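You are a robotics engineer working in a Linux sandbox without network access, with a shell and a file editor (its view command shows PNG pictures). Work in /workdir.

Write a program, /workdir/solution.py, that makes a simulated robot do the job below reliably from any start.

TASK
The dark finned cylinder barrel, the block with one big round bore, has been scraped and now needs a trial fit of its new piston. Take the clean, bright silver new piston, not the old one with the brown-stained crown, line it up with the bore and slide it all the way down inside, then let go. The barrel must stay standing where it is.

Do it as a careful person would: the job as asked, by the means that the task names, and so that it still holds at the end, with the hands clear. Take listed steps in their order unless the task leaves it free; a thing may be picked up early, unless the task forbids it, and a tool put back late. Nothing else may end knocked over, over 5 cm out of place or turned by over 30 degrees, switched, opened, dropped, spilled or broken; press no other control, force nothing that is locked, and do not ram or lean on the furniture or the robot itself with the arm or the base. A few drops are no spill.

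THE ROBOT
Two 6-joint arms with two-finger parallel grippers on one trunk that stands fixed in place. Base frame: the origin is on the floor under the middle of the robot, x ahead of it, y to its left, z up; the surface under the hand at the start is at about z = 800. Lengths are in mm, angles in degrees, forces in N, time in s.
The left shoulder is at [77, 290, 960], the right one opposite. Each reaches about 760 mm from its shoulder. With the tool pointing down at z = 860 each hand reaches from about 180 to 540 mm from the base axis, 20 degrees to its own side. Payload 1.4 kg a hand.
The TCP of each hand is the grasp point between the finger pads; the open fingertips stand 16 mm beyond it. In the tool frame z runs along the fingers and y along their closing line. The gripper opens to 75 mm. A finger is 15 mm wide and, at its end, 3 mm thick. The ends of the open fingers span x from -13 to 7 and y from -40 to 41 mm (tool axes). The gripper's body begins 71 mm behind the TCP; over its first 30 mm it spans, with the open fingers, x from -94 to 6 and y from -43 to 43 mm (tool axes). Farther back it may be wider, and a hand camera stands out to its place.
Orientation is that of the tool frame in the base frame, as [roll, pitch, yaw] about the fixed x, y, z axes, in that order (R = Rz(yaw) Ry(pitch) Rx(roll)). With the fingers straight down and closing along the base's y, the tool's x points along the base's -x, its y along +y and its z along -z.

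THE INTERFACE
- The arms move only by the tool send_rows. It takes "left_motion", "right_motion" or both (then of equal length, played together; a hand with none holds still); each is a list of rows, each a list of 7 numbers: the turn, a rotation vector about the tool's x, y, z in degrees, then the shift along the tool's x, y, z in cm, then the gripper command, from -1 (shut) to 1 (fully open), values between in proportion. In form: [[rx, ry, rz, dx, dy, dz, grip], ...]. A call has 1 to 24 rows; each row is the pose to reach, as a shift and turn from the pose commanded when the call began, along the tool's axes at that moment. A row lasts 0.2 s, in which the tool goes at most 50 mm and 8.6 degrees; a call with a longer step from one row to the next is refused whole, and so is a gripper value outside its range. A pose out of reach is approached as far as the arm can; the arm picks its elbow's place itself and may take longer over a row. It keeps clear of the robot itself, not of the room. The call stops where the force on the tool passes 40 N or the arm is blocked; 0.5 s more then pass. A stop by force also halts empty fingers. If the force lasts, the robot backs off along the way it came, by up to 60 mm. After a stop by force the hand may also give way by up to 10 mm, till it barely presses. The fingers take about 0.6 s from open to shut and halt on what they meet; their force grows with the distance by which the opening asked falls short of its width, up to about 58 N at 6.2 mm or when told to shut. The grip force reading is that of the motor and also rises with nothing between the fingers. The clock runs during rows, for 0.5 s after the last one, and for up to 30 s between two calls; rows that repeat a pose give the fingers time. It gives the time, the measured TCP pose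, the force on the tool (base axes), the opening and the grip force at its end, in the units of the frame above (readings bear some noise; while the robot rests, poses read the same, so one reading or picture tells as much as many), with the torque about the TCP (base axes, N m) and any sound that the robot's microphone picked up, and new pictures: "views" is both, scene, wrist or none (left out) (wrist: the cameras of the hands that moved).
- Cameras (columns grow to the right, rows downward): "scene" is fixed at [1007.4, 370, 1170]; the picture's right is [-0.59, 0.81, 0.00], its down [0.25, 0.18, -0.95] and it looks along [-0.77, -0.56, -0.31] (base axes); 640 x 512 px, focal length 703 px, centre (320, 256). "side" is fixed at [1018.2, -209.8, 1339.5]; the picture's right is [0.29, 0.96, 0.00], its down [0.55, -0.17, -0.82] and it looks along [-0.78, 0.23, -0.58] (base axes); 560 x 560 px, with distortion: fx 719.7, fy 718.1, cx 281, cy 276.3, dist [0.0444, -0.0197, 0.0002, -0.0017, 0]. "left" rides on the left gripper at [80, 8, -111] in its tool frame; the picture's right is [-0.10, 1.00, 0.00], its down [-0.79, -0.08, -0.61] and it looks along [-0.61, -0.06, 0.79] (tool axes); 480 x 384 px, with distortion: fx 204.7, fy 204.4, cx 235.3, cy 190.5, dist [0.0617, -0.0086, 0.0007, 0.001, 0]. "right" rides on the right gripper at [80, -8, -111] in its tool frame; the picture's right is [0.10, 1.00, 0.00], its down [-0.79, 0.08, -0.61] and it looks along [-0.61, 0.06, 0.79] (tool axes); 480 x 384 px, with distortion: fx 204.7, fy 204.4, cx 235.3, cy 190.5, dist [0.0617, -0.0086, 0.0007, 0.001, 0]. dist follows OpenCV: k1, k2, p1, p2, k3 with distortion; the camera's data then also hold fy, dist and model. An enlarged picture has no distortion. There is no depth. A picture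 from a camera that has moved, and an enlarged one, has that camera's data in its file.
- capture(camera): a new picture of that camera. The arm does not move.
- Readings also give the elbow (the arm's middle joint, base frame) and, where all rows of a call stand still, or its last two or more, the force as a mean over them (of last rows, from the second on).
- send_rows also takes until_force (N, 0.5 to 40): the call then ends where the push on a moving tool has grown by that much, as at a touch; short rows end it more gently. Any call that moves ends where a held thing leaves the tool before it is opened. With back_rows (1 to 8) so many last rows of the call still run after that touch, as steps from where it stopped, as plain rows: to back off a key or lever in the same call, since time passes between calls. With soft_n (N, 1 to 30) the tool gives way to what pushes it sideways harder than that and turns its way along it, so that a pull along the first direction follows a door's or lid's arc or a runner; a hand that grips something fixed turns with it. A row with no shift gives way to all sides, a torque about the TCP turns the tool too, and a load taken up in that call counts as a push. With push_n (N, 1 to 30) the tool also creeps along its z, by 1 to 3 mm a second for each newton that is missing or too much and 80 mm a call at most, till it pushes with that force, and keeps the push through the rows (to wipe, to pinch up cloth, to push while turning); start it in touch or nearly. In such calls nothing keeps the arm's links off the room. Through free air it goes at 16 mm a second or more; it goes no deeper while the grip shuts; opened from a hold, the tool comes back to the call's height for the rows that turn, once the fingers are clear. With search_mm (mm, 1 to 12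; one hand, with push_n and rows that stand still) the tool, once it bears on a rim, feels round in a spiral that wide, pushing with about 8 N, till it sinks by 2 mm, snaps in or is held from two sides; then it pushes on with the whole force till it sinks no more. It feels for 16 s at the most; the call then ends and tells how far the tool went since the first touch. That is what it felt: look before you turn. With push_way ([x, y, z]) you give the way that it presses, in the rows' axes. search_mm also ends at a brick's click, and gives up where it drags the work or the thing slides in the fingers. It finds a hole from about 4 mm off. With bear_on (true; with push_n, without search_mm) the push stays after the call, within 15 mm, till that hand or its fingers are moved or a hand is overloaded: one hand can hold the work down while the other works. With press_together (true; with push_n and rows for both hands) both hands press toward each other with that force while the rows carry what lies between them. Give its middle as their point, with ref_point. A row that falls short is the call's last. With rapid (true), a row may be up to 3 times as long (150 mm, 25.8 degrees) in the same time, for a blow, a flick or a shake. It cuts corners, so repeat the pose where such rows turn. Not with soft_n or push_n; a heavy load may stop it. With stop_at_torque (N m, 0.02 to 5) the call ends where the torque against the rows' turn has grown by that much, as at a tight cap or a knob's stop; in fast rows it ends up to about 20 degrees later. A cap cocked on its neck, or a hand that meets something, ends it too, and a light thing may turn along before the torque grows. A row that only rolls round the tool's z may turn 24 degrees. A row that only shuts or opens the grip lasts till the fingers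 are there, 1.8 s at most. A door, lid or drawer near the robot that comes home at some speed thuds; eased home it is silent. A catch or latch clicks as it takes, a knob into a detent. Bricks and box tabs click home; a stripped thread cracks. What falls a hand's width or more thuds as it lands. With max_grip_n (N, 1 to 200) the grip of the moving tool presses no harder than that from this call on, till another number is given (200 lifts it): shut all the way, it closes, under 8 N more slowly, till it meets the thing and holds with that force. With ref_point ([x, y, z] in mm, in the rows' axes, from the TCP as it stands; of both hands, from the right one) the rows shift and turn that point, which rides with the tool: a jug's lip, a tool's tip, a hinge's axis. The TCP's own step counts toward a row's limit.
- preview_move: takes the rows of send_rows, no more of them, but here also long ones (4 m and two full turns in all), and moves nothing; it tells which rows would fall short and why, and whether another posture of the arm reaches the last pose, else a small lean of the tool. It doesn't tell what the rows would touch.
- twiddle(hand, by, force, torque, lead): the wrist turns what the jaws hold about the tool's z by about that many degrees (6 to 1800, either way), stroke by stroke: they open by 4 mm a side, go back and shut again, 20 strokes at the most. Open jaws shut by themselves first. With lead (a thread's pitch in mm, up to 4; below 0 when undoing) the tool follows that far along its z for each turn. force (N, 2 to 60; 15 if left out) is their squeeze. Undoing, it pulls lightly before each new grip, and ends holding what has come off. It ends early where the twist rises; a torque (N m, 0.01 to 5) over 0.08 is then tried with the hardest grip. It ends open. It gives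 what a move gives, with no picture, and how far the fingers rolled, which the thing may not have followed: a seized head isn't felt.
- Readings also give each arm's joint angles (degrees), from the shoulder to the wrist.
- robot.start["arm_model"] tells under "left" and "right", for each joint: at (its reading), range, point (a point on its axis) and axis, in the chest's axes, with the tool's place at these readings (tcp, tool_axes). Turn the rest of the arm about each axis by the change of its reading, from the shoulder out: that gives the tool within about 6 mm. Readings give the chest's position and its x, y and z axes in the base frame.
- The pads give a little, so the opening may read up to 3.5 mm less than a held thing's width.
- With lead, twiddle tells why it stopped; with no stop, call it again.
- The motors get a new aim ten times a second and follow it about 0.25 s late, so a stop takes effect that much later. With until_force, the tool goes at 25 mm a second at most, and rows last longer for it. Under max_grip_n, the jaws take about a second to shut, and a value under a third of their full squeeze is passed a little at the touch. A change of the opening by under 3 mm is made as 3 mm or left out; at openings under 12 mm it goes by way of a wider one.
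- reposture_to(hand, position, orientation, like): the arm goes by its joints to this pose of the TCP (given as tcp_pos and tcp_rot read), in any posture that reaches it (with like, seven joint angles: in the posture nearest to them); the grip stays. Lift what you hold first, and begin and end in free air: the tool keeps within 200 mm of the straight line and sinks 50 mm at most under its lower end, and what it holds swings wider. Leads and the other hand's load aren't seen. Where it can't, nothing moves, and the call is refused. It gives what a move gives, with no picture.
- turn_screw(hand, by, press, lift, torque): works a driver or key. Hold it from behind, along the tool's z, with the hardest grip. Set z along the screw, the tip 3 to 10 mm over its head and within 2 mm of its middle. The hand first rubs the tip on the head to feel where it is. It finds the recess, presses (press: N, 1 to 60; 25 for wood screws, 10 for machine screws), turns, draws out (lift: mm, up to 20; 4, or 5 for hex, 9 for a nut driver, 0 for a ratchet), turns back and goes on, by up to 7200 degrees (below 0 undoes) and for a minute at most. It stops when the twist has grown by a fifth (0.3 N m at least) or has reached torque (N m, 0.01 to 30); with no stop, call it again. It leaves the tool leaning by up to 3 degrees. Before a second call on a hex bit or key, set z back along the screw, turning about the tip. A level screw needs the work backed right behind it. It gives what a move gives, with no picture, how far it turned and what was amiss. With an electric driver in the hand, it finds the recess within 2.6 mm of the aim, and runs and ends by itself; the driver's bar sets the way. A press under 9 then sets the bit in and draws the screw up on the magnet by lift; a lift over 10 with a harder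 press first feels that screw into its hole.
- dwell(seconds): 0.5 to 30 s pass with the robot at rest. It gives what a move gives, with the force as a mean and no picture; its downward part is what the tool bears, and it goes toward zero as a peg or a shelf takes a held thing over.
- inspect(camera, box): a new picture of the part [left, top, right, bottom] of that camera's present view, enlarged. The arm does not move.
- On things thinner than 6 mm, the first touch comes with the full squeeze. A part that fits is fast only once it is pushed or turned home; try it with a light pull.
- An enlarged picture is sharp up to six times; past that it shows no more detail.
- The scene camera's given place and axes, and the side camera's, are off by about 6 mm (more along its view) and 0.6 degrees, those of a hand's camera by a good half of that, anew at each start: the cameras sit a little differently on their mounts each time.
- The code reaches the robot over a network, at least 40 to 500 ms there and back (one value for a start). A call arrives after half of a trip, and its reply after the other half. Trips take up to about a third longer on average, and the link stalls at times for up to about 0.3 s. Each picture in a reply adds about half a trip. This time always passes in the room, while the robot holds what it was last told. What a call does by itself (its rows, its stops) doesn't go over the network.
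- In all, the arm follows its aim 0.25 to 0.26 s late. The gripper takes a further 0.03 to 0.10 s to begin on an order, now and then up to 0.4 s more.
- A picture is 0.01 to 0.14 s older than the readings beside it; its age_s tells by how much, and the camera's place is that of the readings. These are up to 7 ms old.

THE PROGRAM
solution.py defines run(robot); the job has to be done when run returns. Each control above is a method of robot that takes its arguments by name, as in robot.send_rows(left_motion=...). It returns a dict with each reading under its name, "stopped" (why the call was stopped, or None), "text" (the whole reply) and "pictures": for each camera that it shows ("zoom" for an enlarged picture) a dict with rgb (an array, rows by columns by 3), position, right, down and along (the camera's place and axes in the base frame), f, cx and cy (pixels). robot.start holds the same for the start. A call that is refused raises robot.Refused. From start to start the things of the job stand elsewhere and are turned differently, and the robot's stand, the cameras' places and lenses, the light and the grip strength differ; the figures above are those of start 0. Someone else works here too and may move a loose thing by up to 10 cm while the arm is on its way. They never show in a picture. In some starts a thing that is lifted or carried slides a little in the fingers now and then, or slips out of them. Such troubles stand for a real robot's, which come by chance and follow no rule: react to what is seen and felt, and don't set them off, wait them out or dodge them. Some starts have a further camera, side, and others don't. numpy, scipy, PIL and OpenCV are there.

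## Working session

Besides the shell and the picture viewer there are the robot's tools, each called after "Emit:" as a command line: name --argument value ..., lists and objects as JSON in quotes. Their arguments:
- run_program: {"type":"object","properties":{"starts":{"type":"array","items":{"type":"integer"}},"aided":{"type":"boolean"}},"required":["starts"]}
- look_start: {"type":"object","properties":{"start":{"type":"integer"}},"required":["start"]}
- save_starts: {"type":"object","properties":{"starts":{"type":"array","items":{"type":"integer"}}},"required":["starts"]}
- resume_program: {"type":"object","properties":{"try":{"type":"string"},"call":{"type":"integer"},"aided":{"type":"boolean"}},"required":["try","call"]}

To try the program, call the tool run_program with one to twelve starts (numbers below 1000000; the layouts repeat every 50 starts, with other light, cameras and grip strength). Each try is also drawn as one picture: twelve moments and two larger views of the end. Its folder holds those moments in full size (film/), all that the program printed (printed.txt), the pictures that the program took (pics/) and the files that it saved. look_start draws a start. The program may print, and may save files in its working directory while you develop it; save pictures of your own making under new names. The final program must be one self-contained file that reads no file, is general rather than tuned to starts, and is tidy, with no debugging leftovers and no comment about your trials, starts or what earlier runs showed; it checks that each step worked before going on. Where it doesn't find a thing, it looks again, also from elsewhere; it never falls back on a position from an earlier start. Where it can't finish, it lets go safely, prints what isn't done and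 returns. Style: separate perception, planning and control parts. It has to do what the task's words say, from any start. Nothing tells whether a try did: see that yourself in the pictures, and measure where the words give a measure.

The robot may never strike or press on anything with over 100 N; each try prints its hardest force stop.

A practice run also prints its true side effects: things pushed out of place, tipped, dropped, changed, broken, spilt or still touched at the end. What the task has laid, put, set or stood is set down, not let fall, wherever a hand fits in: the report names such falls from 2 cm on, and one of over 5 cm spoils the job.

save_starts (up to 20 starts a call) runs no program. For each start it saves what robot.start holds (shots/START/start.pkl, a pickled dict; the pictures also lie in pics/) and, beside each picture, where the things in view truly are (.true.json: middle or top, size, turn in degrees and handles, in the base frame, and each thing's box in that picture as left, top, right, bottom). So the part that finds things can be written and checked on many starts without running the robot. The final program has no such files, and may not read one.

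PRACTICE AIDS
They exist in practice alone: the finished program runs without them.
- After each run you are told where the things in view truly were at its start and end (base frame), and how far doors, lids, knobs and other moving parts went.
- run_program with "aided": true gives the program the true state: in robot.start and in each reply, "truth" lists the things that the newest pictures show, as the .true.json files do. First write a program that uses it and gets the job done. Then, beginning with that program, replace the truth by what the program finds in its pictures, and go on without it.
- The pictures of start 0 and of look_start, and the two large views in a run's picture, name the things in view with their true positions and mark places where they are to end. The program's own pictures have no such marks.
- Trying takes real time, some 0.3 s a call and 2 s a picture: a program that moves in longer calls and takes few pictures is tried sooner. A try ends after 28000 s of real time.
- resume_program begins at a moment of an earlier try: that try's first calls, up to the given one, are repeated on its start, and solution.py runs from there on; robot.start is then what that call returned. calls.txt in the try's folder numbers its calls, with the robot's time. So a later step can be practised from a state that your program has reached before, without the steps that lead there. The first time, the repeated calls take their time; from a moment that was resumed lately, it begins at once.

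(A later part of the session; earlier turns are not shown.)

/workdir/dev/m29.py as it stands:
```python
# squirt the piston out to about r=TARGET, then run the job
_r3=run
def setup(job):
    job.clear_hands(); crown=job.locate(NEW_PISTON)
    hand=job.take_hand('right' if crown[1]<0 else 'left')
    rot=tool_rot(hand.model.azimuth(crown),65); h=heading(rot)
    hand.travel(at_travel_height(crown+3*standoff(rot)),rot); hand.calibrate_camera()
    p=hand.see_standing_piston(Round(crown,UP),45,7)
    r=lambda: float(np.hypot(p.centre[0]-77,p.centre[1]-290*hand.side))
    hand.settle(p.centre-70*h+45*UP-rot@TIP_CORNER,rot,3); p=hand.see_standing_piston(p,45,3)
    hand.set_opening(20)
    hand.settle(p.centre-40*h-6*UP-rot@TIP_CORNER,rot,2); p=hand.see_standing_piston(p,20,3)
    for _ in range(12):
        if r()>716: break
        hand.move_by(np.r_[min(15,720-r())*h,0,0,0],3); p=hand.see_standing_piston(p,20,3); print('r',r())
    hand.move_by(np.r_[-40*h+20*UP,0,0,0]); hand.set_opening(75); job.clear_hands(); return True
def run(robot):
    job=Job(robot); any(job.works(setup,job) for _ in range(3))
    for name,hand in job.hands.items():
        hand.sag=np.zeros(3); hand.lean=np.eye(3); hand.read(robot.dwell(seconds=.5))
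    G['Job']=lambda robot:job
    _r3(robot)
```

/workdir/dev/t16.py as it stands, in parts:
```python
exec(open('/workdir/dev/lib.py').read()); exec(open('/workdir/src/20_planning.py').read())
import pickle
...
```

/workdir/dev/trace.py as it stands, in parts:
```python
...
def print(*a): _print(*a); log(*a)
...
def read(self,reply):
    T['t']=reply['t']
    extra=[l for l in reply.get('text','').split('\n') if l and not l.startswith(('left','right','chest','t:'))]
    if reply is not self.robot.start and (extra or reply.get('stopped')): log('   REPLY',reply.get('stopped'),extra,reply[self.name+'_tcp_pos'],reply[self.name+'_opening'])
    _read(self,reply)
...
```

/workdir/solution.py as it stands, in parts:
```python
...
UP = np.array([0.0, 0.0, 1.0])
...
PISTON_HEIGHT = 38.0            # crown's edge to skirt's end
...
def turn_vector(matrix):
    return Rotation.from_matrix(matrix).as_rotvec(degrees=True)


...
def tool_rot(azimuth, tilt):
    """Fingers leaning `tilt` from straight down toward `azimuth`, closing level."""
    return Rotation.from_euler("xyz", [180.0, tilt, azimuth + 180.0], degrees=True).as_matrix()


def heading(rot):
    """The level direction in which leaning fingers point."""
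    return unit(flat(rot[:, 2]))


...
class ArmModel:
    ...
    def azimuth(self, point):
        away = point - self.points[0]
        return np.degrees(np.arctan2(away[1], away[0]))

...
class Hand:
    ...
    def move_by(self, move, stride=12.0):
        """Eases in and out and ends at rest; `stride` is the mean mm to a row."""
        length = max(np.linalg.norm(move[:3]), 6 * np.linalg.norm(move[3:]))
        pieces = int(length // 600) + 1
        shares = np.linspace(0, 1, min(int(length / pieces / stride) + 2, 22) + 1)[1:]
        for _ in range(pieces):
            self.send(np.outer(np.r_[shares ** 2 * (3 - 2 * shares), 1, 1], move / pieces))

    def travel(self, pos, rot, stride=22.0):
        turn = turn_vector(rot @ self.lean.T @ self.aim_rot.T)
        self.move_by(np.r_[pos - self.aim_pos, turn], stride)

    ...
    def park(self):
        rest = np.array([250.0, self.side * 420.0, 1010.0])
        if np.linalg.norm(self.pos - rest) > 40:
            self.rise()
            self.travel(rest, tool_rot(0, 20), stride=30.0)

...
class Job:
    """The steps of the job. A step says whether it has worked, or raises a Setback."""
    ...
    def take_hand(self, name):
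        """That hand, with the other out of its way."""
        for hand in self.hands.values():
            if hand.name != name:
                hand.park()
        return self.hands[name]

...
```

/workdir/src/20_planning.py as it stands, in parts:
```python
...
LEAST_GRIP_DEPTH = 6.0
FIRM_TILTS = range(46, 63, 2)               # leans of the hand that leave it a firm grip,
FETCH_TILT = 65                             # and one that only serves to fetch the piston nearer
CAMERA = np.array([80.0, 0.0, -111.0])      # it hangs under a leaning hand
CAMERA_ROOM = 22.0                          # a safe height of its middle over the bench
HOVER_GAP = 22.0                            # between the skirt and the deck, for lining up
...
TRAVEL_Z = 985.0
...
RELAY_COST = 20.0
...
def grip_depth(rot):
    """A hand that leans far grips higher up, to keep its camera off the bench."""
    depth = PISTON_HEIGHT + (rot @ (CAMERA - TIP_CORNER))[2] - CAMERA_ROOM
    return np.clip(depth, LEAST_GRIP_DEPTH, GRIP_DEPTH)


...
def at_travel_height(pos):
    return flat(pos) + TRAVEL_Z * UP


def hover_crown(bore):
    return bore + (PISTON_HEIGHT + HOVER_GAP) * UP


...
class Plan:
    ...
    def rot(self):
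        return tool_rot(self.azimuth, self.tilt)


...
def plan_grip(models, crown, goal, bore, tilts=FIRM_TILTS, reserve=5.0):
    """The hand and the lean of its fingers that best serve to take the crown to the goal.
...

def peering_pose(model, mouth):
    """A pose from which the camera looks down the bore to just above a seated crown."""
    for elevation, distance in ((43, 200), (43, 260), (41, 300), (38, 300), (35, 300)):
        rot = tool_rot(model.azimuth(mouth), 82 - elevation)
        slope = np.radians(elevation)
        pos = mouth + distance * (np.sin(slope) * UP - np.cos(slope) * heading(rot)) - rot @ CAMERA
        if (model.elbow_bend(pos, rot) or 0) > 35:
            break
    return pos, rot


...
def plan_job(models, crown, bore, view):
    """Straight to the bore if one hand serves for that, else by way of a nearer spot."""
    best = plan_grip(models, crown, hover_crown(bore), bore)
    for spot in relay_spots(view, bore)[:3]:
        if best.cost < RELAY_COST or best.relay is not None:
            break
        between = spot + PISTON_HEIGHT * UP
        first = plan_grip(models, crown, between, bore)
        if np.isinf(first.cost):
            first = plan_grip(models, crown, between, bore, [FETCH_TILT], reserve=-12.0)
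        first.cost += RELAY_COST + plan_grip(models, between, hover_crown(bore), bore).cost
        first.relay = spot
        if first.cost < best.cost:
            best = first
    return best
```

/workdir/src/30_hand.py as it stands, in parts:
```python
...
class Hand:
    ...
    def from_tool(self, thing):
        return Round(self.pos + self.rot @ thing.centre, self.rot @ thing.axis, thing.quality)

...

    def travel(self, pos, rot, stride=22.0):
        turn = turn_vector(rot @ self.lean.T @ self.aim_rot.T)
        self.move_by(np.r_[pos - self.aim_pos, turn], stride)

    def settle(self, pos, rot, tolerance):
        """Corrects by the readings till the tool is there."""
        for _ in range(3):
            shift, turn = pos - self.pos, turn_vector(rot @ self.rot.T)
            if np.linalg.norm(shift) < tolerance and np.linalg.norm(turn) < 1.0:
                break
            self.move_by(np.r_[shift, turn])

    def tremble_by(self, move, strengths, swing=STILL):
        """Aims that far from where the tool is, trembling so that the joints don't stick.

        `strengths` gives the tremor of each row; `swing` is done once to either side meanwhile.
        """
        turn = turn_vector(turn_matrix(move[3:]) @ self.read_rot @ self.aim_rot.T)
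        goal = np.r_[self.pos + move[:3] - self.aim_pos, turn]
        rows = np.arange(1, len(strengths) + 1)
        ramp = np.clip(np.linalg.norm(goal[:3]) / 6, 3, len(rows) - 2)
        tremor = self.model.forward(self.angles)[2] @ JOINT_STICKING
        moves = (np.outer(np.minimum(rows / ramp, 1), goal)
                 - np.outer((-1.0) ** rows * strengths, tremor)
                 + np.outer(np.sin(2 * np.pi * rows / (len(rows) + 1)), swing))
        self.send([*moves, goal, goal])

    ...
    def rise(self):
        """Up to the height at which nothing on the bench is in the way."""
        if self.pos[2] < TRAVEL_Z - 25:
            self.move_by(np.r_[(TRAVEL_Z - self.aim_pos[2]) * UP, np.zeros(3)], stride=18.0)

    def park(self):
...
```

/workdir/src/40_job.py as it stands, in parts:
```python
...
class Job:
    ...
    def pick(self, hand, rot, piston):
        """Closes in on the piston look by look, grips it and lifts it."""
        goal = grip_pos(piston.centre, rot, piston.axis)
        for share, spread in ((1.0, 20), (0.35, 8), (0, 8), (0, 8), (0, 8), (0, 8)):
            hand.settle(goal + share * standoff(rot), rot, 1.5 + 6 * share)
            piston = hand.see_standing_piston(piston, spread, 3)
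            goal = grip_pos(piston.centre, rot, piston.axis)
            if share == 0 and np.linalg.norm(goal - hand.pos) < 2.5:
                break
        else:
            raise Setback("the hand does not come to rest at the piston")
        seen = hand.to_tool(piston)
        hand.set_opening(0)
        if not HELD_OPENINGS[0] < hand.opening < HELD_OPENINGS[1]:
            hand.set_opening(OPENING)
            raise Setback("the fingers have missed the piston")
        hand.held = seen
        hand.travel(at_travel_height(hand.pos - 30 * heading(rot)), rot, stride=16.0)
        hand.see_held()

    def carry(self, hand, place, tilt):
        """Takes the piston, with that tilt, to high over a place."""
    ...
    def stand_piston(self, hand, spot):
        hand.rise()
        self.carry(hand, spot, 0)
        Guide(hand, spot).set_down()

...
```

Emit:
run_program --starts '[33,25,24,5,26,31]'

```text
start 33: the program ran to its end; ended at 201 s after 94 calls; force stops 0; side effects: none; picture: runs/060_start33/film.png
truly, at the start (base frame, mm): new piston middle [721.0, -1.0, 820.0], turned -106.0 degrees; cylinder bore top [608.0, 184.0, 800.0], turned 82.0 degrees; dowel pin middle [605.0, 220.0, 888.0], turned 52.0 degrees; dowel pin middle [611.0, 148.0, 888.0], turned 53.0 degrees; cylinder barrel middle [602.0, 191.0, 844.0], turned 52.0 degrees
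truly, at the end (base frame, mm): new piston middle [608.0, 184.0, 820.0], turned -99.0 degrees; cylinder bore top [608.0, 184.0, 800.0], turned 81.0 degrees; dowel pin middle [606.0, 220.0, 888.0], turned 51.0 degrees
r 707.5366197177036
r 718.7633244482257
Done: the new piston is down in the bore, and the hands are clear.

start 25: the program ran to its end; ended at 283 s after 150 calls; force stops 0; side effects: none; picture: runs/060_start25/film.png
truly, at the start (base frame, mm): new piston middle [718.0, -50.0, 820.0], turned -115.0 degrees; cylinder bore top [490.0, 131.0, 800.0], turned 177.0 degrees; dowel pin middle [455.0, 125.0, 888.0], turned 147.0 degrees; cylinder barrel middle [483.0, 124.0, 844.0], turned 147.0 degrees; dowel pin middle [525.0, 136.0, 888.0], turned 147.0 degrees
truly, at the end (base frame, mm): new piston middle [771.0, -34.0, 820.0], turned -116.0 degrees; cylinder bore top [490.0, 131.0, 800.0], turned 177.0 degrees; dowel pin middle [455.0, 125.0, 888.0], turned 147.0 degrees; cylinder barrel middle [483.0, 124.0, 844.0], turned 147.0 degrees; dowel pin middle [525.0, 136.0, 888.0], turned 147.0 degrees
Setback: the hand does not come to rest at the piston.
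Setback: the hand does not come to rest at the piston.
Setback: the piston is not where it was seen.
Setback: the piston is not where it was seen.
Setback: the piston is not where it was seen.
Setback: the piston is not where it was seen.
Setback: the piston is not where it was seen.
Setback: the piston is not where it was seen.
Not done: the new piston is not in the bore.

start 24: the program ran to its end; ended at 723 s after 374 calls; force stops 0; side effects: none; picture: runs/060_start24/film.png
truly, at the start (base frame, mm): new piston middle [719.0, -67.0, 820.0], turned 18.0 degrees; dowel pin middle [623.0, 104.0, 888.0], turned -99.0 degrees; cylinder barrel middle [652.0, 70.0, 844.0], turned -99.0 degrees; dowel pin middle [663.0, 44.0, 888.0], turned -99.0 degrees
truly, at the end (base frame, mm): new piston middle [569.0, 30.0, 825.0], turned 32.0 degrees; cylinder bore top [643.0, 74.0, 800.0], turned -69.0 degrees
Setback: the piston is not where it was seen.
r 604.6857141897929
r 619.4054563700324
r 634.8729258913735
r 648.918026495297
r 664.8194693388891
r 680.0279153166244
r 694.7249221170404
r 708.5533737393511
r 721.1775331241602
Setback: the piston has slipped out of the fingers.
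Setback: the new piston is nowhere to be seen.
Setback: the new piston is nowhere to be seen.
Setback: the new piston is nowhere to be seen.
Setback: the new piston is nowhere to be seen.
Setback: the new piston is nowhere to be seen.
Setback: the new piston is nowhere to be seen.
Setback: the new piston is nowhere to be seen.
Not done: the new piston is not in the bore.

start 5: the program ran to its end; ended at 204 s after 93 calls; force stops 0; side effects: none; picture: runs/060_start5/film.png
truly, at the start (base frame, mm): new piston middle [716.0, -42.0, 820.0], turned -90.0 degrees; cylinder bore top [528.0, 100.0, 800.0], turned 92.0 degrees; dowel pin middle [519.0, 135.0, 888.0], turned 62.0 degrees; dowel pin middle [537.0, 65.0, 888.0], turned 62.0 degrees; cylinder barrel middle [520.0, 106.0, 844.0], turned 62.0 degrees
truly, at the end (base frame, mm): new piston middle [528.0, 100.0, 820.0], turned -58.0 degrees; cylinder bore top [528.0, 100.0, 800.0], turned 92.0 degrees; dowel pin middle [519.0, 135.0, 888.0], turned 62.0 degrees
r 688.2587966905417
r 702.2335342657267
r 717.5417336318553
Done: the new piston is down in the bore, and the hands are clear.

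start 26: the program ran to its end; ended at 235 s after 112 calls; force stops 0; side effects: none; picture: runs/060_start26/film.png
truly, at the start (base frame, mm): new piston middle [684.0, -51.0, 820.0], turned -45.0 degrees; dowel pin middle [606.0, 29.0, 888.0], turned 5.0 degrees; cylinder barrel middle [631.0, 66.0, 844.0], turned 5.0 degrees; dowel pin middle [654.0, 82.0, 888.0], turned 5.0 degrees
truly, at the end (base frame, mm): new piston middle [630.0, 56.0, 820.0], turned -27.0 degrees; cylinder bore top [630.0, 56.0, 800.0], turned 35.0 degrees
r 652.8619733141309
r 665.1208839348485
r 680.0545383426814
r 695.0837246572587
r 711.0909043587244
r 720.042438299135
Done: the new piston is down in the bore, and the hands are clear.

start 31: the program ran to its end; ended at 268 s after 120 calls; force stops 0; side effects: none; picture: runs/060_start31/film.png
truly, at the start (base frame, mm): new piston middle [653.0, 30.0, 820.0], turned 77.0 degrees; cylinder bore top [549.0, 187.0, 800.0], turned 75.0 degrees; dowel pin middle [547.0, 151.0, 888.0], turned 45.0 degrees; dowel pin middle [551.0, 223.0, 888.0], turned 45.0 degrees; cylinder barrel middle [544.0, 195.0, 844.0], turned 45.0 degrees
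truly, at the end (base frame, mm): new piston middle [549.0, 187.0, 820.0], turned 124.0 degrees; cylinder bore top [549.0, 187.0, 800.0], turned 75.0 degrees; dowel pin middle [551.0, 223.0, 888.0], turned 45.0 degrees; cylinder barrel middle [544.0, 195.0, 844.0], turned 45.0 degrees; dowel pin middle [547.0, 151.0, 888.0], turned 45.0 degrees
r 636.9604047864196
r 651.183791969671
r 666.1500219595007
r 680.9394454305612
r 696.0060724311712
r 711.34180089181
r 719.912241980961
Done: the new piston is down in the bore, and the hands are clear.
```

```bash
cd /workdir && cut -c1-190 runs/060_start25/log.txt | head -70; echo; grep -A45 "r 721" runs/060_start24/log.txt | cut -c1-190
```

```text
[7]   piston#0 [713.5 -53.1 834.7] [0.1 0.2] q0.71 moved [ 1.  -0.6 -3.3] clean True el0.89 0.2s
[7] LOCATED the new piston [714.69 -53.75 838.  ]
[16]   fingers [-0.9 -1.   2.1] 0.54
[16]   piston#1 [718.6 -44.2 844.4] [-0.2 -1.4] q0.72 moved [3.9 9.5 6.4] clean True el0.39 1.2s
[16]   lean [ 0.5  0.6 -1.1] sag -4.7
[21]   piston#2 [718.  -48.6 839.1] [-0.3 -0.1] q0.67 moved [-0.2 -1.   1.1] clean True el0.15 0.2s
[21]   lean [ 0.5  0.9 -1.1] sag -5.4
[24] opening 20 -> 19.9 at [641.7 -76.6 896.8]
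[27]   piston#3 [770.8 -33.9 838.4] [-0.1 -0.1] q0.73 moved [53.1 14.7  0.4] clean True el-0.08 1.9s
[27]   lean [ 0.6  1.  -1.1] sag -5.6
[34] opening 75 -> 74.5 at [632.6  -79.5  851.21]
[44] NO SIDE
[44]   bore#4 [487.2 127.7 885.7] [-0.1  0.2] q0.88 moved [-0.3  0.2 -2.3] 0.0s
[44] LOCATED the barrel's bore [488.1  127.08 888.  ]
[44]   piston#5 [766.2 -36.7 834.8] [0.  0.2] q0.58 moved [ 1.2  0.8 -3.2] clean True el0.91 1.7s
[44]   piston#6 [766.2 -36.7 834.7] [0.1 0.2] q0.57 moved [-8.8  8.3 -3.3] clean True el0.91 1.6s
[44]   piston#7 [766.2 -36.7 834.6] [0.1 0.2] q0.60 moved [11.2 -6.7 -3.4] clean True el0.91 0.6s
[44] LOCATED the new piston [767.17 -37.41 838.  ]
[44] PLAN Plan(hand='right', tilt=65, azimuth=np.float64(20.36085880535372), cost=np.float64(114.79923628130469), relay=array([440., -40., 800.])) [767.17 -37.41 838.  ] [488.1  127.08 888. 
[60]   piston#8 [771.4 -29.2 845.3] [-0.6 -1.8] q0.70 moved [4.2 8.3 7.3] clean True el0.47 0.8s
[60]   lean [ 0.6  1.2 -1.4] sag -5.0
[64]   piston#9 [770.9 -33.1 839.2] [0.3 0.3] q0.68 moved [1.1 0.9 1.2] clean True el0.17 0.1s
[64]   lean [ 0.6  0.8 -1.2] sag -6.5
[66]   piston#10 [771.6 -33.3 838.8] [-0.3 -0. ] q0.63 moved [ 0.4 -0.6  0.8] clean True el0.00 0.2s
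[66]   lean [ 0.5  1.1 -1.1] sag -7.2
[70]   piston#11 [772.8 -32.8 838.1] [ 0.1 -0.1] q0.68 moved [1.3 0.5 0.1] clean True el-0.04 0.1s
[70]   lean [ 0.6  1.1 -1.2] sag -7.3
[73]   piston#12 [772.9 -33.2 838.1] [ 0. -0.] q0.67 moved [ 0.2 -0.4  0.1] clean True el-0.06 0.1s
[73]   lean [ 0.6  1.  -1.2] sag -7.4
[76]   piston#13 [773.  -33.2 837.9] [0.  0.1] q0.61 moved [ 0.  -0.  -0.1] clean True el-0.09 0.1s
[76]   lean [ 0.5  1.  -1.2] sag -7.3
[80]   piston#14 [773.  -33.2 838. ] [ 0.1 -0. ] q0.63 moved [ 0.   0.1 -0. ] clean True el-0.09 0.1s
[80]   lean [ 0.6  0.9 -1.2] sag -7.3
[80] Setback: the hand does not come to rest at the piston.
[90]   bore#15 [487.1 127.7 885.7] [-0.1  0.2] q0.88 moved [-0.4  0.2 -2.3] 0.0s
[90] LOCATED the barrel's bore [488.1  127.08 888.  ]
[90]   piston#16 [766.2 -36.7 834.8] [0.  0.2] q0.58 moved [ 1.2  0.8 -3.2] clean True el0.91 1.6s
[90]   piston#17 [766.2 -36.7 834.7] [0.1 0.2] q0.57 moved [-8.8  8.3 -3.3] clean True el0.91 1.6s
[90]   piston#18 [766.2 -36.7 834.7] [0.1 0.2] q0.60 moved [11.2 -6.7 -3.3] clean True el0.91 1.0s
[90] LOCATED the new piston [767.17 -37.41 838.  ]
[90] PLAN Plan(hand='right', tilt=65, azimuth=np.float64(20.360775265124843), cost=np.float64(114.80455185975606), relay=array([440., -40., 800.])) [767.17 -37.41 838.  ] [488.1  127.08 888.
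[106]   piston#19 [767.3 -29.7 833.7] [0.2 0.4] q0.73 moved [ 0.1  7.7 -4.3] clean True el0.05 0.8s
[106]   lean [ 0.4  0.6 -0.9] sag -4.4
[114]   piston#20 [771.4 -32.9 840.5] [-0.4 -0.3] q0.70 moved [ 4.  -3.5  2.5] clean True el0.18 0.6s
[114]   lean [ 0.5  1.1 -1.1] sag -6.5
[117]   piston#21 [773.8 -36.5 838.9] [-0.1 -0.1] q0.64 moved [ 2.8 -3.2  0.9] clean True el0.00 0.6s
[117]   lean [ 0.5  1.2 -1.1] sag -7.4
[121]   piston#22 [774.1 -36.6 837.9] [ 0.1 -0.1] q0.66 moved [ 0.3 -0.1 -0.1] clean True el-0.01 0.1s
[121]   lean [ 0.6  1.1 -1.2] sag -7.3
[124]   piston#23 [774.3 -36.4 837.8] [0.2 0.1] q0.68 moved [ 0.2  0.2 -0.2] clean True el-0.03 0.2s
[124]   lean [ 0.6  0.9 -1.2] sag -7.2
[128]   piston#24 [774.6 -36.3 837.6] [-0.1  0. ] q0.70 moved [ 0.2  0.1 -0.4] clean True el-0.05 0.2s
[128]   lean [ 0.6  1.  -1.2] sag -6.8
[131]   piston#25 [774.4 -36.4 838.2] [-0. -0.] q0.65 moved [-0.2 -0.1  0.2] clean True el-0.07 0.2s
[131]   lean [ 0.6  1.  -1.2] sag -7.0
[131] Setback: the hand does not come to rest at the piston.
[139]   bore#26 [487.1 127.7 885.7] [-0.1  0.2] q0.88 moved [-0.4  0.2 -2.3] 0.0s
[139] LOCATED the barrel's bore [488.1  127.08 888.  ]
[139]   piston#27 [766.2 -36.7 834.8] [0.  0.2] q0.58 moved [ 1.2  0.8 -3.2] clean True el0.91 2.0s
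[139]   piston#28 [766.2 -36.7 834.7] [0.1 0.2] q0.57 moved [-8.8  8.3 -3.3] clean True el0.91 1.6s
[139]   piston#29 [766.2 -36.7 834.6] [0.1 0.2] q0.59 moved [11.2 -6.7 -3.4] clean True el0.91 0.6s
[139] LOCATED the new piston [767.17 -37.41 838.  ]
[139] PLAN Plan(hand='right', tilt=65, azimuth=np.float64(20.360808183259607), cost=np.float64(114.79977423785228), relay=array([440., -40., 800.])) [767.17 -37.41 838.  ] [488.1  127.08 888
[155]   piston#30 [767.2 -37.4 838. ] [0. 0.] q0.00 moved [0. 0. 0.] clean True el0.40 0.4s
[155] Setback: the piston is not where it was seen.
[160]   bore#31 [487.1 127.7 885.7] [-0.1  0.2] q0.88 moved [-0.4  0.2 -2.3] 0.0s
[160] LOCATED the barrel's bore [488.1  127.08 888.  ]
[160]   piston#32 [766.2 -36.7 834.8] [0.  0.2] q0.58 moved [ 1.2  0.8 -3.2] clean True el0.91 1.7s
[160]   piston#33 [766.2 -36.7 834.7] [0.1 0.2] q0.57 moved [-8.8  8.3 -3.3] clean True el0.91 1.7s
[160]   piston#34 [766.2 -36.7 834.7] [0.1 0.2] q0.59 moved [11.2 -6.7 -3.3] clean True el0.91 0.9s

[156] r 721.1775331241602
[160] opening 75 -> 74.9 at [687.9  -94.   848.16]
[171]   bore#17 [645.7  81.  886.5] [-0.3 -0.1] q0.88 moved [-1.8 -1.5 -1.5] 0.0s
[171] LOCATED the barrel's bore [646.04  81.61 888.  ]
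[171]   piston#18 [765.3 -64.  836.4] [-0.2  0.1] q0.81 moved [-2.2 -1.5 -1.6] clean True el0.63 0.1s
[171] LOCATED the new piston [765.52 -63.24 838.  ]
[171] PLAN Plan(hand='right', tilt=65, azimuth=np.float64(18.542595782711203), cost=np.float64(94.5875068678883), relay=array([480.,   0., 800.])) [765.52 -63.24 838.  ] [646.04  81.61 888. 
[186]   piston#19 [763.5 -63.7 839.5] [ 1.  -1.4] q0.47 moved [-2.  -0.4  1.5] clean True el0.48 1.8s
[186]   lean [ 0.7 -0.6 -1.5] sag -2.5
[196]   piston#20 [765.1 -70.7 838.4] [-0.5 -0.6] q0.74 moved [-1.2 -3.4  0.4] clean True el0.22 0.2s
[196]   lean [ 0.9  0.1 -1.8] sag -2.4
[204]   piston#21 [763.9 -70.7 838.4] [-0.5  0. ] q0.63 moved [-0.6  0.6  0.4] clean True el0.02 0.1s
[204]   lean [ 0.8  0.5 -1.6] sag -2.5
[214]   piston#22 [764.  -68.9 838.8] [ 0.2 -0.1] q0.54 moved [0.3 1.8 0.8] clean True el-0.15 1.4s
[214]   lean [ 0.8  0.3 -1.8] sag -3.4
[225]   piston#23 [763.3 -67.4 837.6] [0.1 0. ] q0.56 moved [-0.7  1.5 -0.4] clean True el-0.13 1.6s
[225]   lean [ 0.8  0.2 -1.8] sag -2.9
[229] opening 0 -> 48.5 at [756.7  -72.   843.95]
[237]   piston#24 [735.4 -79.1 956.4] [3.5 1. ] q0.54 moved [ 0.7 -2.1 -0. ] clean True el-0.14 1.5s
[243]   piston#25 [735.5 -79.2 957.1] [3.7 1. ] q0.52 moved [ 0.8 -2.1 -0.2] clean True el-0.14 1.8s
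[243]   held [ 1.2 -0.3 11.5] [-52.5  -0.1] q0.52 open 48.5
[248]    REPLY stopped in row 10 (right hand): the held thing left the tool; the commanded pose is now the measured one ['heard: thud', 'stopped in row 10 (right hand): the held thing left t
[248] Setback: the piston has slipped out of the fingers.
[254] opening 75.0 -> 74.9 at [ 249.4  -419.1  1009.55]
[254]   bore#26 [645.7  81.  886.5] [-0.3 -0.1] q0.88 moved [-1.8 -1.5 -1.5] 0.0s
[254] LOCATED the barrel's bore [646.04  81.61 888.  ]
[254]   piston#27 [645.9 -27.4 817.3] [-0.  -1.1] q0.27 moved [ -6.6 -14.9 -20.7] clean False el0.62 2.2s
[254]   piston#28 [638.4 -42.5 815.2] [ 0.5 -0.6] q0.26 moved [ -1.6  -0.  -22.8] clean True el0.62 2.5s
[254]   piston#29 [699.5  -0.2 856. ] [0.5 1.5] q0.11 moved [-5.5 14.8 18. ] clean True el0.66 2.1s
[254]   piston#30 [365.5 137.9 810.9] [-0.8 -0.4] q0.13 moved [-24.5  -2.1 -27.1] clean True el0.60 1.8s
[254]   piston#31 [836.5 142.4 815.4] [ 0.6 -2.6] q0.07 moved [ 31.5  14.9 -22.6] clean True el0.43 2.6s
[254]   piston#32 [373.3 228.7 843.7] [ 1.4 -0.8] q0.06 moved [-1.7 11.2  5.7] clean True el0.46 2.3s
[254]   piston#33 [ 629.8 -142.2  835.6] [0.6 0.3] q0.09 moved [-5.2 10.3 -2.4] clean True el0.55 2.3s
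[254]   piston#34 [384.7 -54.2 818.4] [0.2 0. ] q0.14 moved [  7.2   3.3 -19.6] clean True el0.63 3.1s
[287]   piston#35 [631.3  18.7 816. ] [ -6.2 -12.6] q0.15 moved [-6.2  1.2  8. ] clean True el0.51 1.9s
[287]   piston#36 [735.3 164.2 879.1] [-1.1 -6. ] q0.19 moved [-9.7 -0.8 11.1] clean False el0.36 2.5s
[287]   piston#37 [534.1  59.1 873.2] [-6.6 -4.8] q0.18 moved [ 4.1 -0.9  5.2] clean True el0.57 1.7s
[287]   piston#38 [730.9 168.9 836.1] [ 4.5 -0.5] q0.10 moved [ 3.4 -1.1 -1.9] clean True el0.34 2.2s
[311]   piston#39 [628.2  53.1 792.1] [-9.8 -3.9] q0.24 moved [ 20.7  13.1 -15.9] clean True el0.66 1.5s
[311]   piston#40 [546.2   1.9 854.4] [3.5 3.5] q0.20 moved [ 13.7   6.9 -13.6] clean True el0.43 2.9s
[311]   piston#41 [816.8 140.4 830.8] [ 7.2 -5.2] q0.26 moved [16.8  2.9 -7.2] clean False el0.26 1.7s
[311]   piston#42 [836.8 152.3 837.3] [-2.5 -5.2] q0.20 moved [ 41.8  14.8 -30.7] clean True el0.39 1.6s
[311] LOCATED the new piston None
[311] Setback: the new piston is nowhere to be seen.
[330]   bore#43 [645.7  81.  886.5] [-0.3 -0.1] q0.88 moved [-1.8 -1.5 -1.5] 0.0s
[330] LOCATED the barrel's bore [646.04  81.61 888.  ]
```

View /workdir/runs/060_start24/film.png

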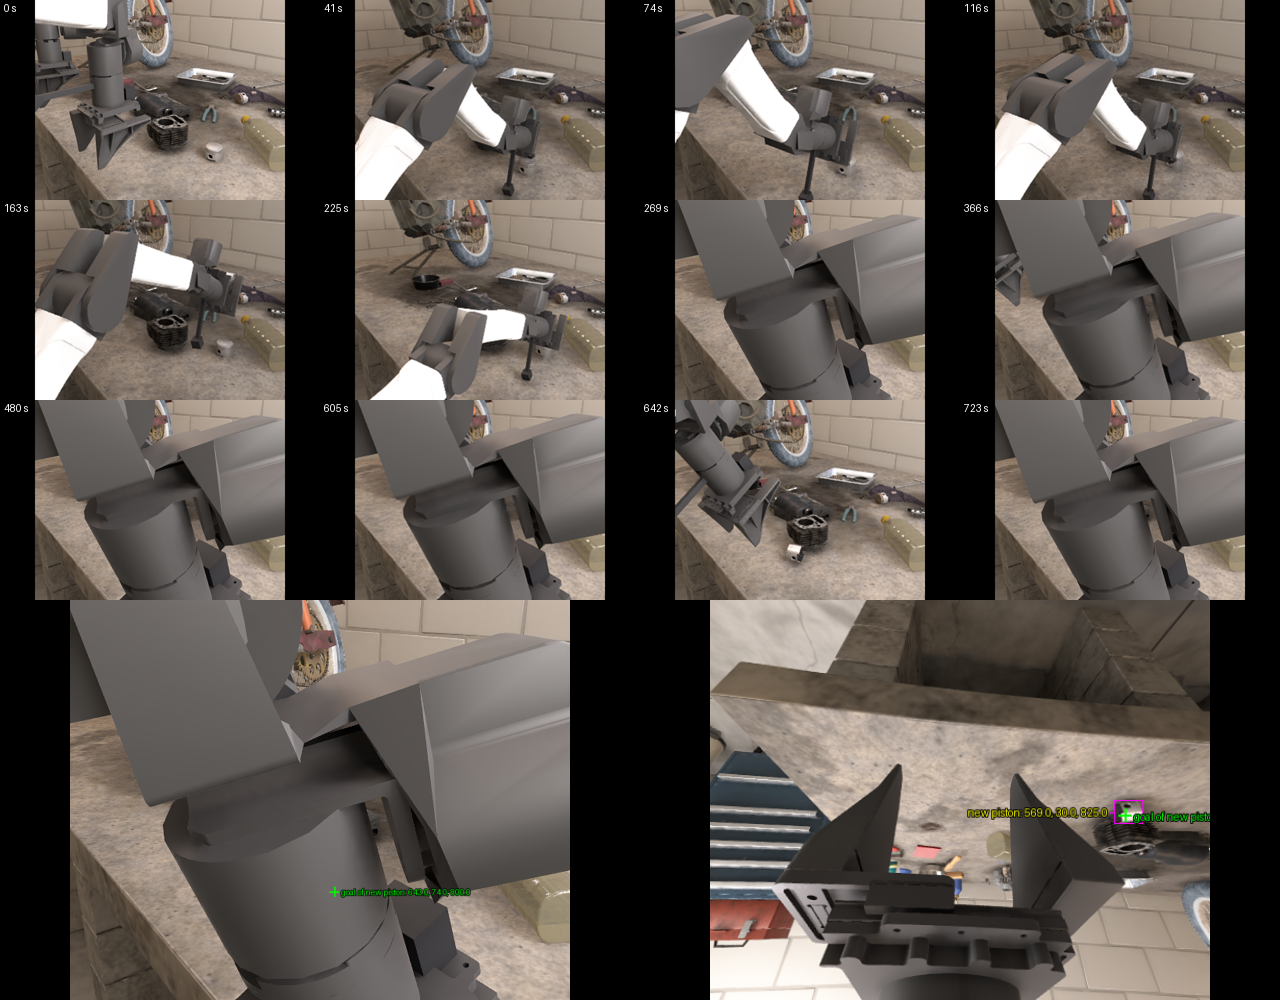

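```bash
cd /workdir && cat > dev/m30.py <<'E'
def run(robot):
    job=Job(robot); hand=job.take_hand('right')
    c=np.array([740.,-60,900]); rot=tool_rot(hand.model.azimuth(c),65); h=heading(rot)
    hand.travel(c,rot); print(hand.pos,hand.lag)
    for k in range(8):
        hand.move_by(np.r_[12*h,0,0,0]); print(hand.pos,hand.lag,hand.angles[2])
    print(robot.send_rows(right_motion=[[0,0,0,0,0,0,1]])['text'][:900])
    for k in range(8):
        hand.move_by(np.r_[-12*h,0,0,0]); print(hand.pos,hand.lag,hand.angles[2])
    hand.park(); print(hand.pos,hand.lag)
E
cat src/*.py dev/trace.py dev/m30.py > solution.py
```

```text
(no output)
```

Emit:
run_program --starts '[25]'

```text
start 25: the program ran to its end; ended at 41 s after 22 calls; force stops 0; side effects: none; picture: runs/061_start25/film.png
truly, at the start (base frame, mm): new piston middle [718.0, -50.0, 820.0], turned -115.0 degrees; cylinder bore top [490.0, 131.0, 800.0], turned 177.0 degrees; dowel pin middle [455.0, 125.0, 888.0], turned 147.0 degrees; cylinder barrel middle [483.0, 124.0, 844.0], turned 147.0 degrees; dowel pin middle [525.0, 136.0, 888.0], turned 147.0 degrees
truly, at the end (base frame, mm): new piston middle [718.0, -50.0, 820.0], turned -115.0 degrees; cylinder bore top [490.0, 131.0, 800.0], turned 177.0 degrees; dowel pin middle [455.0, 125.0, 888.0], turned 147.0 degrees; cylinder barrel middle [483.0, 124.0, 844.0], turned 147.0 degrees; dowel pin middle [525.0, 136.0, 888.0], turned 147.0 degrees
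[740.3 -58.6 907.3] [-0.3  -1.4  -7.3  -0.2   0.57  0.23]
[747.5 -56.1 905.9] [ 3.82  0.09 -5.9  -0.17  0.47  0.23] 15.7
[747.5 -56.1 905.9] [15.13  4.08 -5.9  -0.17  0.47  0.23] 15.3
[747.6 -56.  905.4] [26.35  7.98 -5.4  -0.17  0.47  0.23] 14.4
[747.6 -56.  905.5] [37.67 11.97 -5.5  -0.17  0.47  0.23] 14.4
[747.9 -55.8 905.8] [48.68 15.76 -5.8  -0.23  0.66  0.23] 14.6
[748.1 -55.4 905.9] [59.8  19.35 -5.9  -0.23  0.66  0.23] 14.8
[748.2 -55.9 903.4] [71.02 23.84 -3.4  -0.2   0.57  0.23] 14.2
[748.2 -55.9 903.4] [82.33 27.83 -3.4  -0.2   0.57  0.23] 14.2
t: 18.1
left_tcp_pos: [246.9, 418.5, 1009.4]
left_tcp_rot: [180.0, 19.4, -179.5]
left_contact_force: [-0.9, -1.1, -1.6]
left_mean force: [-1.21, -1.54, -1.99]
left_wrist_torque: [0.04, 0.0, 0.04]
left_opening: 75.0
left_finger_force: 0.0
left_joint angles: [-34.4, -17.6, 0.0, 112.1, 69.2, 79.3, -32.4]
left_elbow: [10.8, 265.9, 1212.0]
right_tcp_pos: [748.2, -56.0, 903.4]
right_tcp_rot: [-180.0, 65.6, -160.8]
right_contact_force: [-0.7, 0.4, 1.3]
right_mean force: [-0.36, 0.28, 1.52]
right_wrist_torque: [-0.01, 0.06, -0.08]
right_opening: 75.0
right_finger_force: 0.1
right_joint angles: [19.6, 80.6, 0.0, 14.2, 19.6, 90.3, 0.2]
right_elbow: [324.1, -206.3, 1002.9]
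right joints allow a turn about the tool's z of: [110.0, -120.0]
chest position: [-0.1, 0.1, 960.1]
chest axes: [[1.0, 0.0, 0.0], [0.0, 1.0, 0.0], [0.0, 0.0, 1.0]]
[737.7 -59.7 887.5] [81.52 27.64 12.5   0.07 -0.19  0.23] 37.6
[725.9 -63.8 885.7] [82.   27.75 14.3   0.13 -0.38  0.23] 48.3
[714.5 -67.8 886. ] [82.08 27.76 14.    0.13 -0.38  0.23] 56.1
[704.2 -71.8 886.6] [81.07 27.77 13.4   0.13 -0.38  0.23] 62.5
[692.2 -76.3 886.7] [81.75 28.28 13.3   0.13 -0.38  0.23] 68.9
[681.4 -80.  886.7] [81.23 27.98 13.3   0.13 -0.38  0.23] 74.1
[670.  -84.3 885.9] [81.32 28.29 14.1   0.13 -0.38  0.23] 79.2
[659.1 -88.  886.5] [80.9  28.   13.5   0.13 -0.38  0.23] 83.7
[ 168.1 -449.   996.4] [81.9  29.   13.6  -0.38  0.7  -0.14]
```

```bash
cd /workdir && python3 - <<'E'
p='src/30_hand.py'; s=open(p).read()
old=s[s.index('    def travel('):s.index('    def tremble_by')]
new='''    def travel(self, pos, rot, stride=22.0):
        self.move_by(np.r_[pos - self.pos, turn_vector(rot @ self.rot.T)], stride)

    def settle(self, pos, rot, tolerance):
        """Corrects by the readings till the tool is there."""
        for _ in range(3):
            turn = turn_vector(rot @ self.rot.T)
            if np.linalg.norm(pos - self.pos) < tolerance and np.linalg.norm(turn) < 1.0:
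                break
            self.travel(pos, rot, stride=12.0)

'''
s=s.replace(old,new)
s=s.replace('''            self.move_by(np.r_[(TRAVEL_Z - self.aim_pos[2]) * UP, np.zeros(3)], stride=18.0)
''','''            self.travel(at_travel_height(self.pos), self.rot, stride=18.0)
''')
open(p,'w').write(s)

p='src/20_planning.py'; s=open(p).read()
s=s.replace('''FETCH_TILT = 65                             # and one that only serves to fetch the piston nearer
''','''FETCH_TILT = 65                             # and one that only serves to fetch the piston nearer
FETCH_WAY = np.array([-40.0, 0.0, 0.0])
''')
s=s.replace('''def peering_pose(''','''def plan_fetch(models, crown, bore):
    """A shallow grip to draw a piston at the very end of the reach a little nearer."""
    plan = plan_grip(models, crown, crown + FETCH_WAY, bore, [FETCH_TILT], reserve=-10.0)
    plan.relay = crown + FETCH_WAY - PISTON_HEIGHT * UP
    return plan


def peering_pose(''')
s=s.replace('''        if np.isinf(first.cost):
            first = plan_grip(models, crown, between, bore, [FETCH_TILT], reserve=-12.0)
        first.cost += RELAY_COST + plan_grip(models, between, hover_crown(bore), bore).cost
        first.relay = spot
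''','''        first.relay = spot
        if np.isinf(first.cost):
            first = plan_fetch(models, crown, bore)
        first.cost += RELAY_COST + plan_grip(models, between, hover_crown(bore), bore).cost
''')
open(p,'w').write(s)

p='src/40_job.py'; s=open(p).read()
s=s.replace('''        """Closes in on the piston look by look, grips it and lifts it."""''','''        """Closes in on the piston look by look, grips it and lifts it; in a shallow grip, barely."""''')
s=s.replace('''        hand.travel(at_travel_height(hand.pos - 30 * heading(rot)), rot, stride=16.0)
''','''        lift = TRAVEL_Z - hand.pos[2] if grip_depth(rot) > LEAST_GRIP_DEPTH else 22.0
        hand.travel(hand.pos + lift * UP - 30 * heading(rot), rot, stride=16.0)
''')
s=s.replace('''        hand.rise()
        self.carry(hand, spot, 0)
        Guide''','''        if np.linalg.norm(hand.from_tool(hand.held).foot - spot) > 60:
            hand.rise()
            self.carry(hand, spot, 0)
        Guide''')
open(p,'w').write(s)
E
grep -n "aim_pos" src/*.py; cat src/*.py dev/trace.py dev/m29.py > solution.py; awk 'length>100{print FILENAME": "FNR}' src/*.py
```

```text
src/30_hand.py:51:        self.aim_pos, self.aim_rot = self.pos, self.read_rot
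src/30_hand.py:64:        return np.r_[self.aim_pos - self.pos, turn_vector(self.aim_rot @ self.read_rot.T)]
src/30_hand.py:94:        self.aim_pos = self.aim_pos + moves[-1][:3]
src/30_hand.py:98:            self.aim_pos, self.aim_rot = self.pos, self.read_rot
src/30_hand.py:130:        goal = np.r_[self.pos + move[:3] - self.aim_pos, turn]
src/30_hand.py:195:        self.sag, self.pos, self.aim_pos = self.sag + shift, self.pos + shift, self.aim_pos + shift
src/40_job.py: 206
```

Emit:
run_program --starts '[33,25,24,5,26,31,42,39]'

```text
start 33: the program ran to its end; ended at 216 s after 98 calls; force stops 0; side effects: none; picture: runs/062_start33/film.png
truly, at the start (base frame, mm): new piston middle [721.0, -1.0, 820.0], turned -106.0 degrees; cylinder bore top [608.0, 184.0, 800.0], turned 82.0 degrees; dowel pin middle [605.0, 220.0, 888.0], turned 52.0 degrees; dowel pin middle [611.0, 148.0, 888.0], turned 53.0 degrees; cylinder barrel middle [602.0, 191.0, 844.0], turned 52.0 degrees
truly, at the end (base frame, mm): new piston middle [608.0, 184.0, 820.0], turned -95.0 degrees; cylinder bore top [608.0, 184.0, 800.0], turned 83.0 degrees; dowel pin middle [605.0, 220.0, 888.0], turned 52.0 degrees; cylinder barrel middle [602.0, 191.0, 844.0], turned 53.0 degrees
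r 706.5913488135191
r 720.8660972598943
Done: the new piston is down in the bore, and the hands are clear.

start 25: the program ran to its end; ended at 124 s after 66 calls; force stops 0; side effects: none; picture: runs/062_start25/film.png
truly, at the start (base frame, mm): new piston middle [718.0, -50.0, 820.0], turned -115.0 degrees; cylinder bore top [490.0, 131.0, 800.0], turned 177.0 degrees; dowel pin middle [455.0, 125.0, 888.0], turned 147.0 degrees; cylinder barrel middle [483.0, 124.0, 844.0], turned 147.0 degrees; dowel pin middle [525.0, 136.0, 888.0], turned 147.0 degrees
truly, at the end (base frame, mm): new piston middle [769.0, -23.0, 820.0], turned -117.0 degrees; cylinder bore top [490.0, 131.0, 800.0], turned 177.0 degrees; dowel pin middle [455.0, 125.0, 888.0], turned 147.0 degrees; cylinder barrel middle [483.0, 124.0, 844.0], turned 147.0 degrees; dowel pin middle [525.0, 136.0, 888.0], turned 147.0 degrees
Setback: the piston is not where it was seen.
Setback: the piston or the barrel is out of reach.
Setback: the piston or the barrel is out of reach.
Setback: the piston or the barrel is out of reach.
Setback: the piston or the barrel is out of reach.
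Setback: the piston or the barrel is out of reach.
Setback: the piston or the barrel is out of reach.
Setback: the piston or the barrel is out of reach.
Setback: the piston or the barrel is out of reach.
Not done: the new piston is not in the bore.

start 24: the program ran to its end; ended at 487 s after 326 calls; force stops 0; side effects: none; picture: runs/062_start24/film.png
truly, at the start (base frame, mm): new piston middle [719.0, -67.0, 820.0], turned 18.0 degrees; dowel pin middle [623.0, 104.0, 888.0], turned -99.0 degrees; cylinder barrel middle [652.0, 70.0, 844.0], turned -99.0 degrees; dowel pin middle [663.0, 44.0, 888.0], turned -99.0 degrees
truly, at the end (base frame, mm): new piston middle [699.0, -15.0, 820.0], turned 22.0 degrees; cylinder bore top [641.0, 80.0, 800.0], turned -70.0 degrees
Setback: the piston is not where it was seen.
r 612.7929702866396
r 625.5073449370752
r 642.1510806376084
r 656.2740273455855
r 672.3888045809553
r 687.8491367203006
r 701.4266903188997
r 717.5722347755998
Setback: the piston is not where it was seen.
Setback: the piston is not where it was seen.
Setback: the piston is not where it was seen.
Setback: the piston is not where it was seen.
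Setback: the piston is not where it was seen.
Setback: the piston is not where it was seen.
Setback: the hand does not come to rest at the piston.
Not done: the new piston is not in the bore.

start 5: the program ran to its end; ended at 204 s after 93 calls; force stops 0; side effects: none; picture: runs/062_start5/film.png
truly, at the start (base frame, mm): new piston middle [716.0, -42.0, 820.0], turned -90.0 degrees; cylinder bore top [528.0, 100.0, 800.0], turned 92.0 degrees; dowel pin middle [519.0, 135.0, 888.0], turned 62.0 degrees; dowel pin middle [537.0, 65.0, 888.0], turned 62.0 degrees; cylinder barrel middle [520.0, 106.0, 844.0], turned 62.0 degrees
truly, at the end (base frame, mm): new piston middle [528.0, 100.0, 820.0], turned -73.0 degrees; cylinder bore top [528.0, 100.0, 800.0], turned 92.0 degrees; dowel pin middle [519.0, 135.0, 888.0], turned 62.0 degrees
r 689.3265012660366
r 703.0725021823181
r 718.6575604951835
Done: the new piston is down in the bore, and the hands are clear.

start 26: the program ran to its end; ended at 266 s after 136 calls; force stops 0; side effects: none; picture: runs/062_start26/film.png
truly, at the start (base frame, mm): new piston middle [684.0, -51.0, 820.0], turned -45.0 degrees; dowel pin middle [606.0, 29.0, 888.0], turned 5.0 degrees; cylinder barrel middle [631.0, 66.0, 844.0], turned 5.0 degrees; dowel pin middle [654.0, 82.0, 888.0], turned 5.0 degrees
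truly, at the end (base frame, mm): new piston middle [630.0, 56.0, 820.0], turned -48.0 degrees; cylinder bore top [630.0, 56.0, 800.0], turned 35.0 degrees
r 652.6085660989863
r 667.8149737875921
r 681.6180119690638
r 696.5957430853593
r 711.2440234294177
r 719.9449910082345
Setback: the piston has slipped out of the fingers.
Done: the new piston is down in the bore, and the hands are clear.

start 31: the program ran to its end; ended at 374 s after 152 calls; force stops 0; side effects: none; picture: runs/062_start31/film.png
truly, at the start (base frame, mm): new piston middle [653.0, 30.0, 820.0], turned 77.0 degrees; cylinder bore top [549.0, 187.0, 800.0], turned 75.0 degrees; dowel pin middle [547.0, 151.0, 888.0], turned 45.0 degrees; dowel pin middle [551.0, 223.0, 888.0], turned 45.0 degrees; cylinder barrel middle [544.0, 195.0, 844.0], turned 45.0 degrees
truly, at the end (base frame, mm): new piston middle [549.0, 187.0, 820.0], turned 78.0 degrees; cylinder bore top [549.0, 187.0, 800.0], turned 75.0 degrees; dowel pin middle [551.0, 223.0, 888.0], turned 45.0 degrees; cylinder barrel middle [544.0, 195.0, 844.0], turned 45.0 degrees; dowel pin middle [547.0, 151.0, 888.0], turned 45.0 degrees
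r 637.6505597645269
r 651.4123143979284
r 667.3329726282301
r 681.3988849810587
r 695.9764763222328
r 712.0516752184243
r 720.3706734819735
Setback: the piston has slipped out of the fingers.
Done: the new piston is down in the bore, and the hands are clear.

start 42: the program ran to its end; ended at 342 s after 212 calls; force stops 0; side effects: none; picture: runs/062_start42/film.png
truly, at the start (base frame, mm): new piston middle [618.0, -30.0, 820.0], turned 68.0 degrees; cylinder bore top [491.0, 111.0, 800.0], turned 39.0 degrees; dowel pin middle [469.0, 83.0, 888.0], turned 9.0 degrees; dowel pin middle [513.0, 139.0, 888.0], turned 9.0 degrees; cylinder barrel middle [491.0, 121.0, 844.0], turned 9.0 degrees
truly, at the end (base frame, mm): new piston middle [491.0, 111.0, 820.0], turned 90.0 degrees; cylinder bore top [491.0, 111.0, 800.0], turned 38.0 degrees; dowel pin middle [514.0, 139.0, 888.0], turned 8.0 degrees; dowel pin middle [468.0, 83.0, 888.0], turned 8.0 degrees; cylinder barrel middle [491.0, 121.0, 844.0], turned 8.0 degrees
Setback: the piston is not where it was seen.
r 662.3815269155883
r 673.8546503468067
r 691.9377992831369
r 705.2807808097625
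r 721.9823164684434
Setback: the piston has slipped out of the fingers.
Done: the new piston is down in the bore, and the hands are clear.

start 39: the program ran to its end; ended at 367 s after 218 calls; force stops 0; side effects: barrel tipped; barrel was pushed out of place; picture: runs/062_start39/film.png
truly, at the start (base frame, mm): new piston middle [620.0, -40.0, 820.0], turned -125.0 degrees; cylinder bore top [491.0, 210.0, 800.0], turned -171.0 degrees; dowel pin middle [458.0, 197.0, 888.0], turned 159.0 degrees; cylinder barrel middle [486.0, 202.0, 844.0], turned 159.0 degrees; dowel pin middle [524.0, 223.0, 888.0], turned 159.0 degrees
truly, at the end (base frame, mm): new piston middle [726.0, 16.0, 820.0], turned -112.0 degrees; cylinder bore top [474.0, 229.0, 820.0], turned 177.0 degrees; dowel pin middle [409.0, 280.0, 867.0], turned 143.0 degrees; dowel pin middle [475.0, 289.0, 894.0], turned 143.0 degrees; cylinder barrel middle [450.0, 251.0, 851.0], turned 143.0 degrees
r 599.3880271993103
r 614.1333662111664
r 627.7320001070525
r 642.4958778653479
r 657.6525530927318
r 672.7929091991911
r 687.8033038540722
r 702.557899156134
r 717.1019638171354
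Setback: the piston is not where it was seen.
Setback: the piston is not where it was seen.
Setback: the piston is not where it was seen.
Setback: the piston is not where it was seen.
Setback: the barrel's bore is nowhere to be seen.
Setback: the barrel's bore is nowhere to be seen.
Setback: the barrel's bore is nowhere to be seen.
Setback: the barrel's bore is nowhere to be seen.
Not done: the new piston is not in the bore.
```

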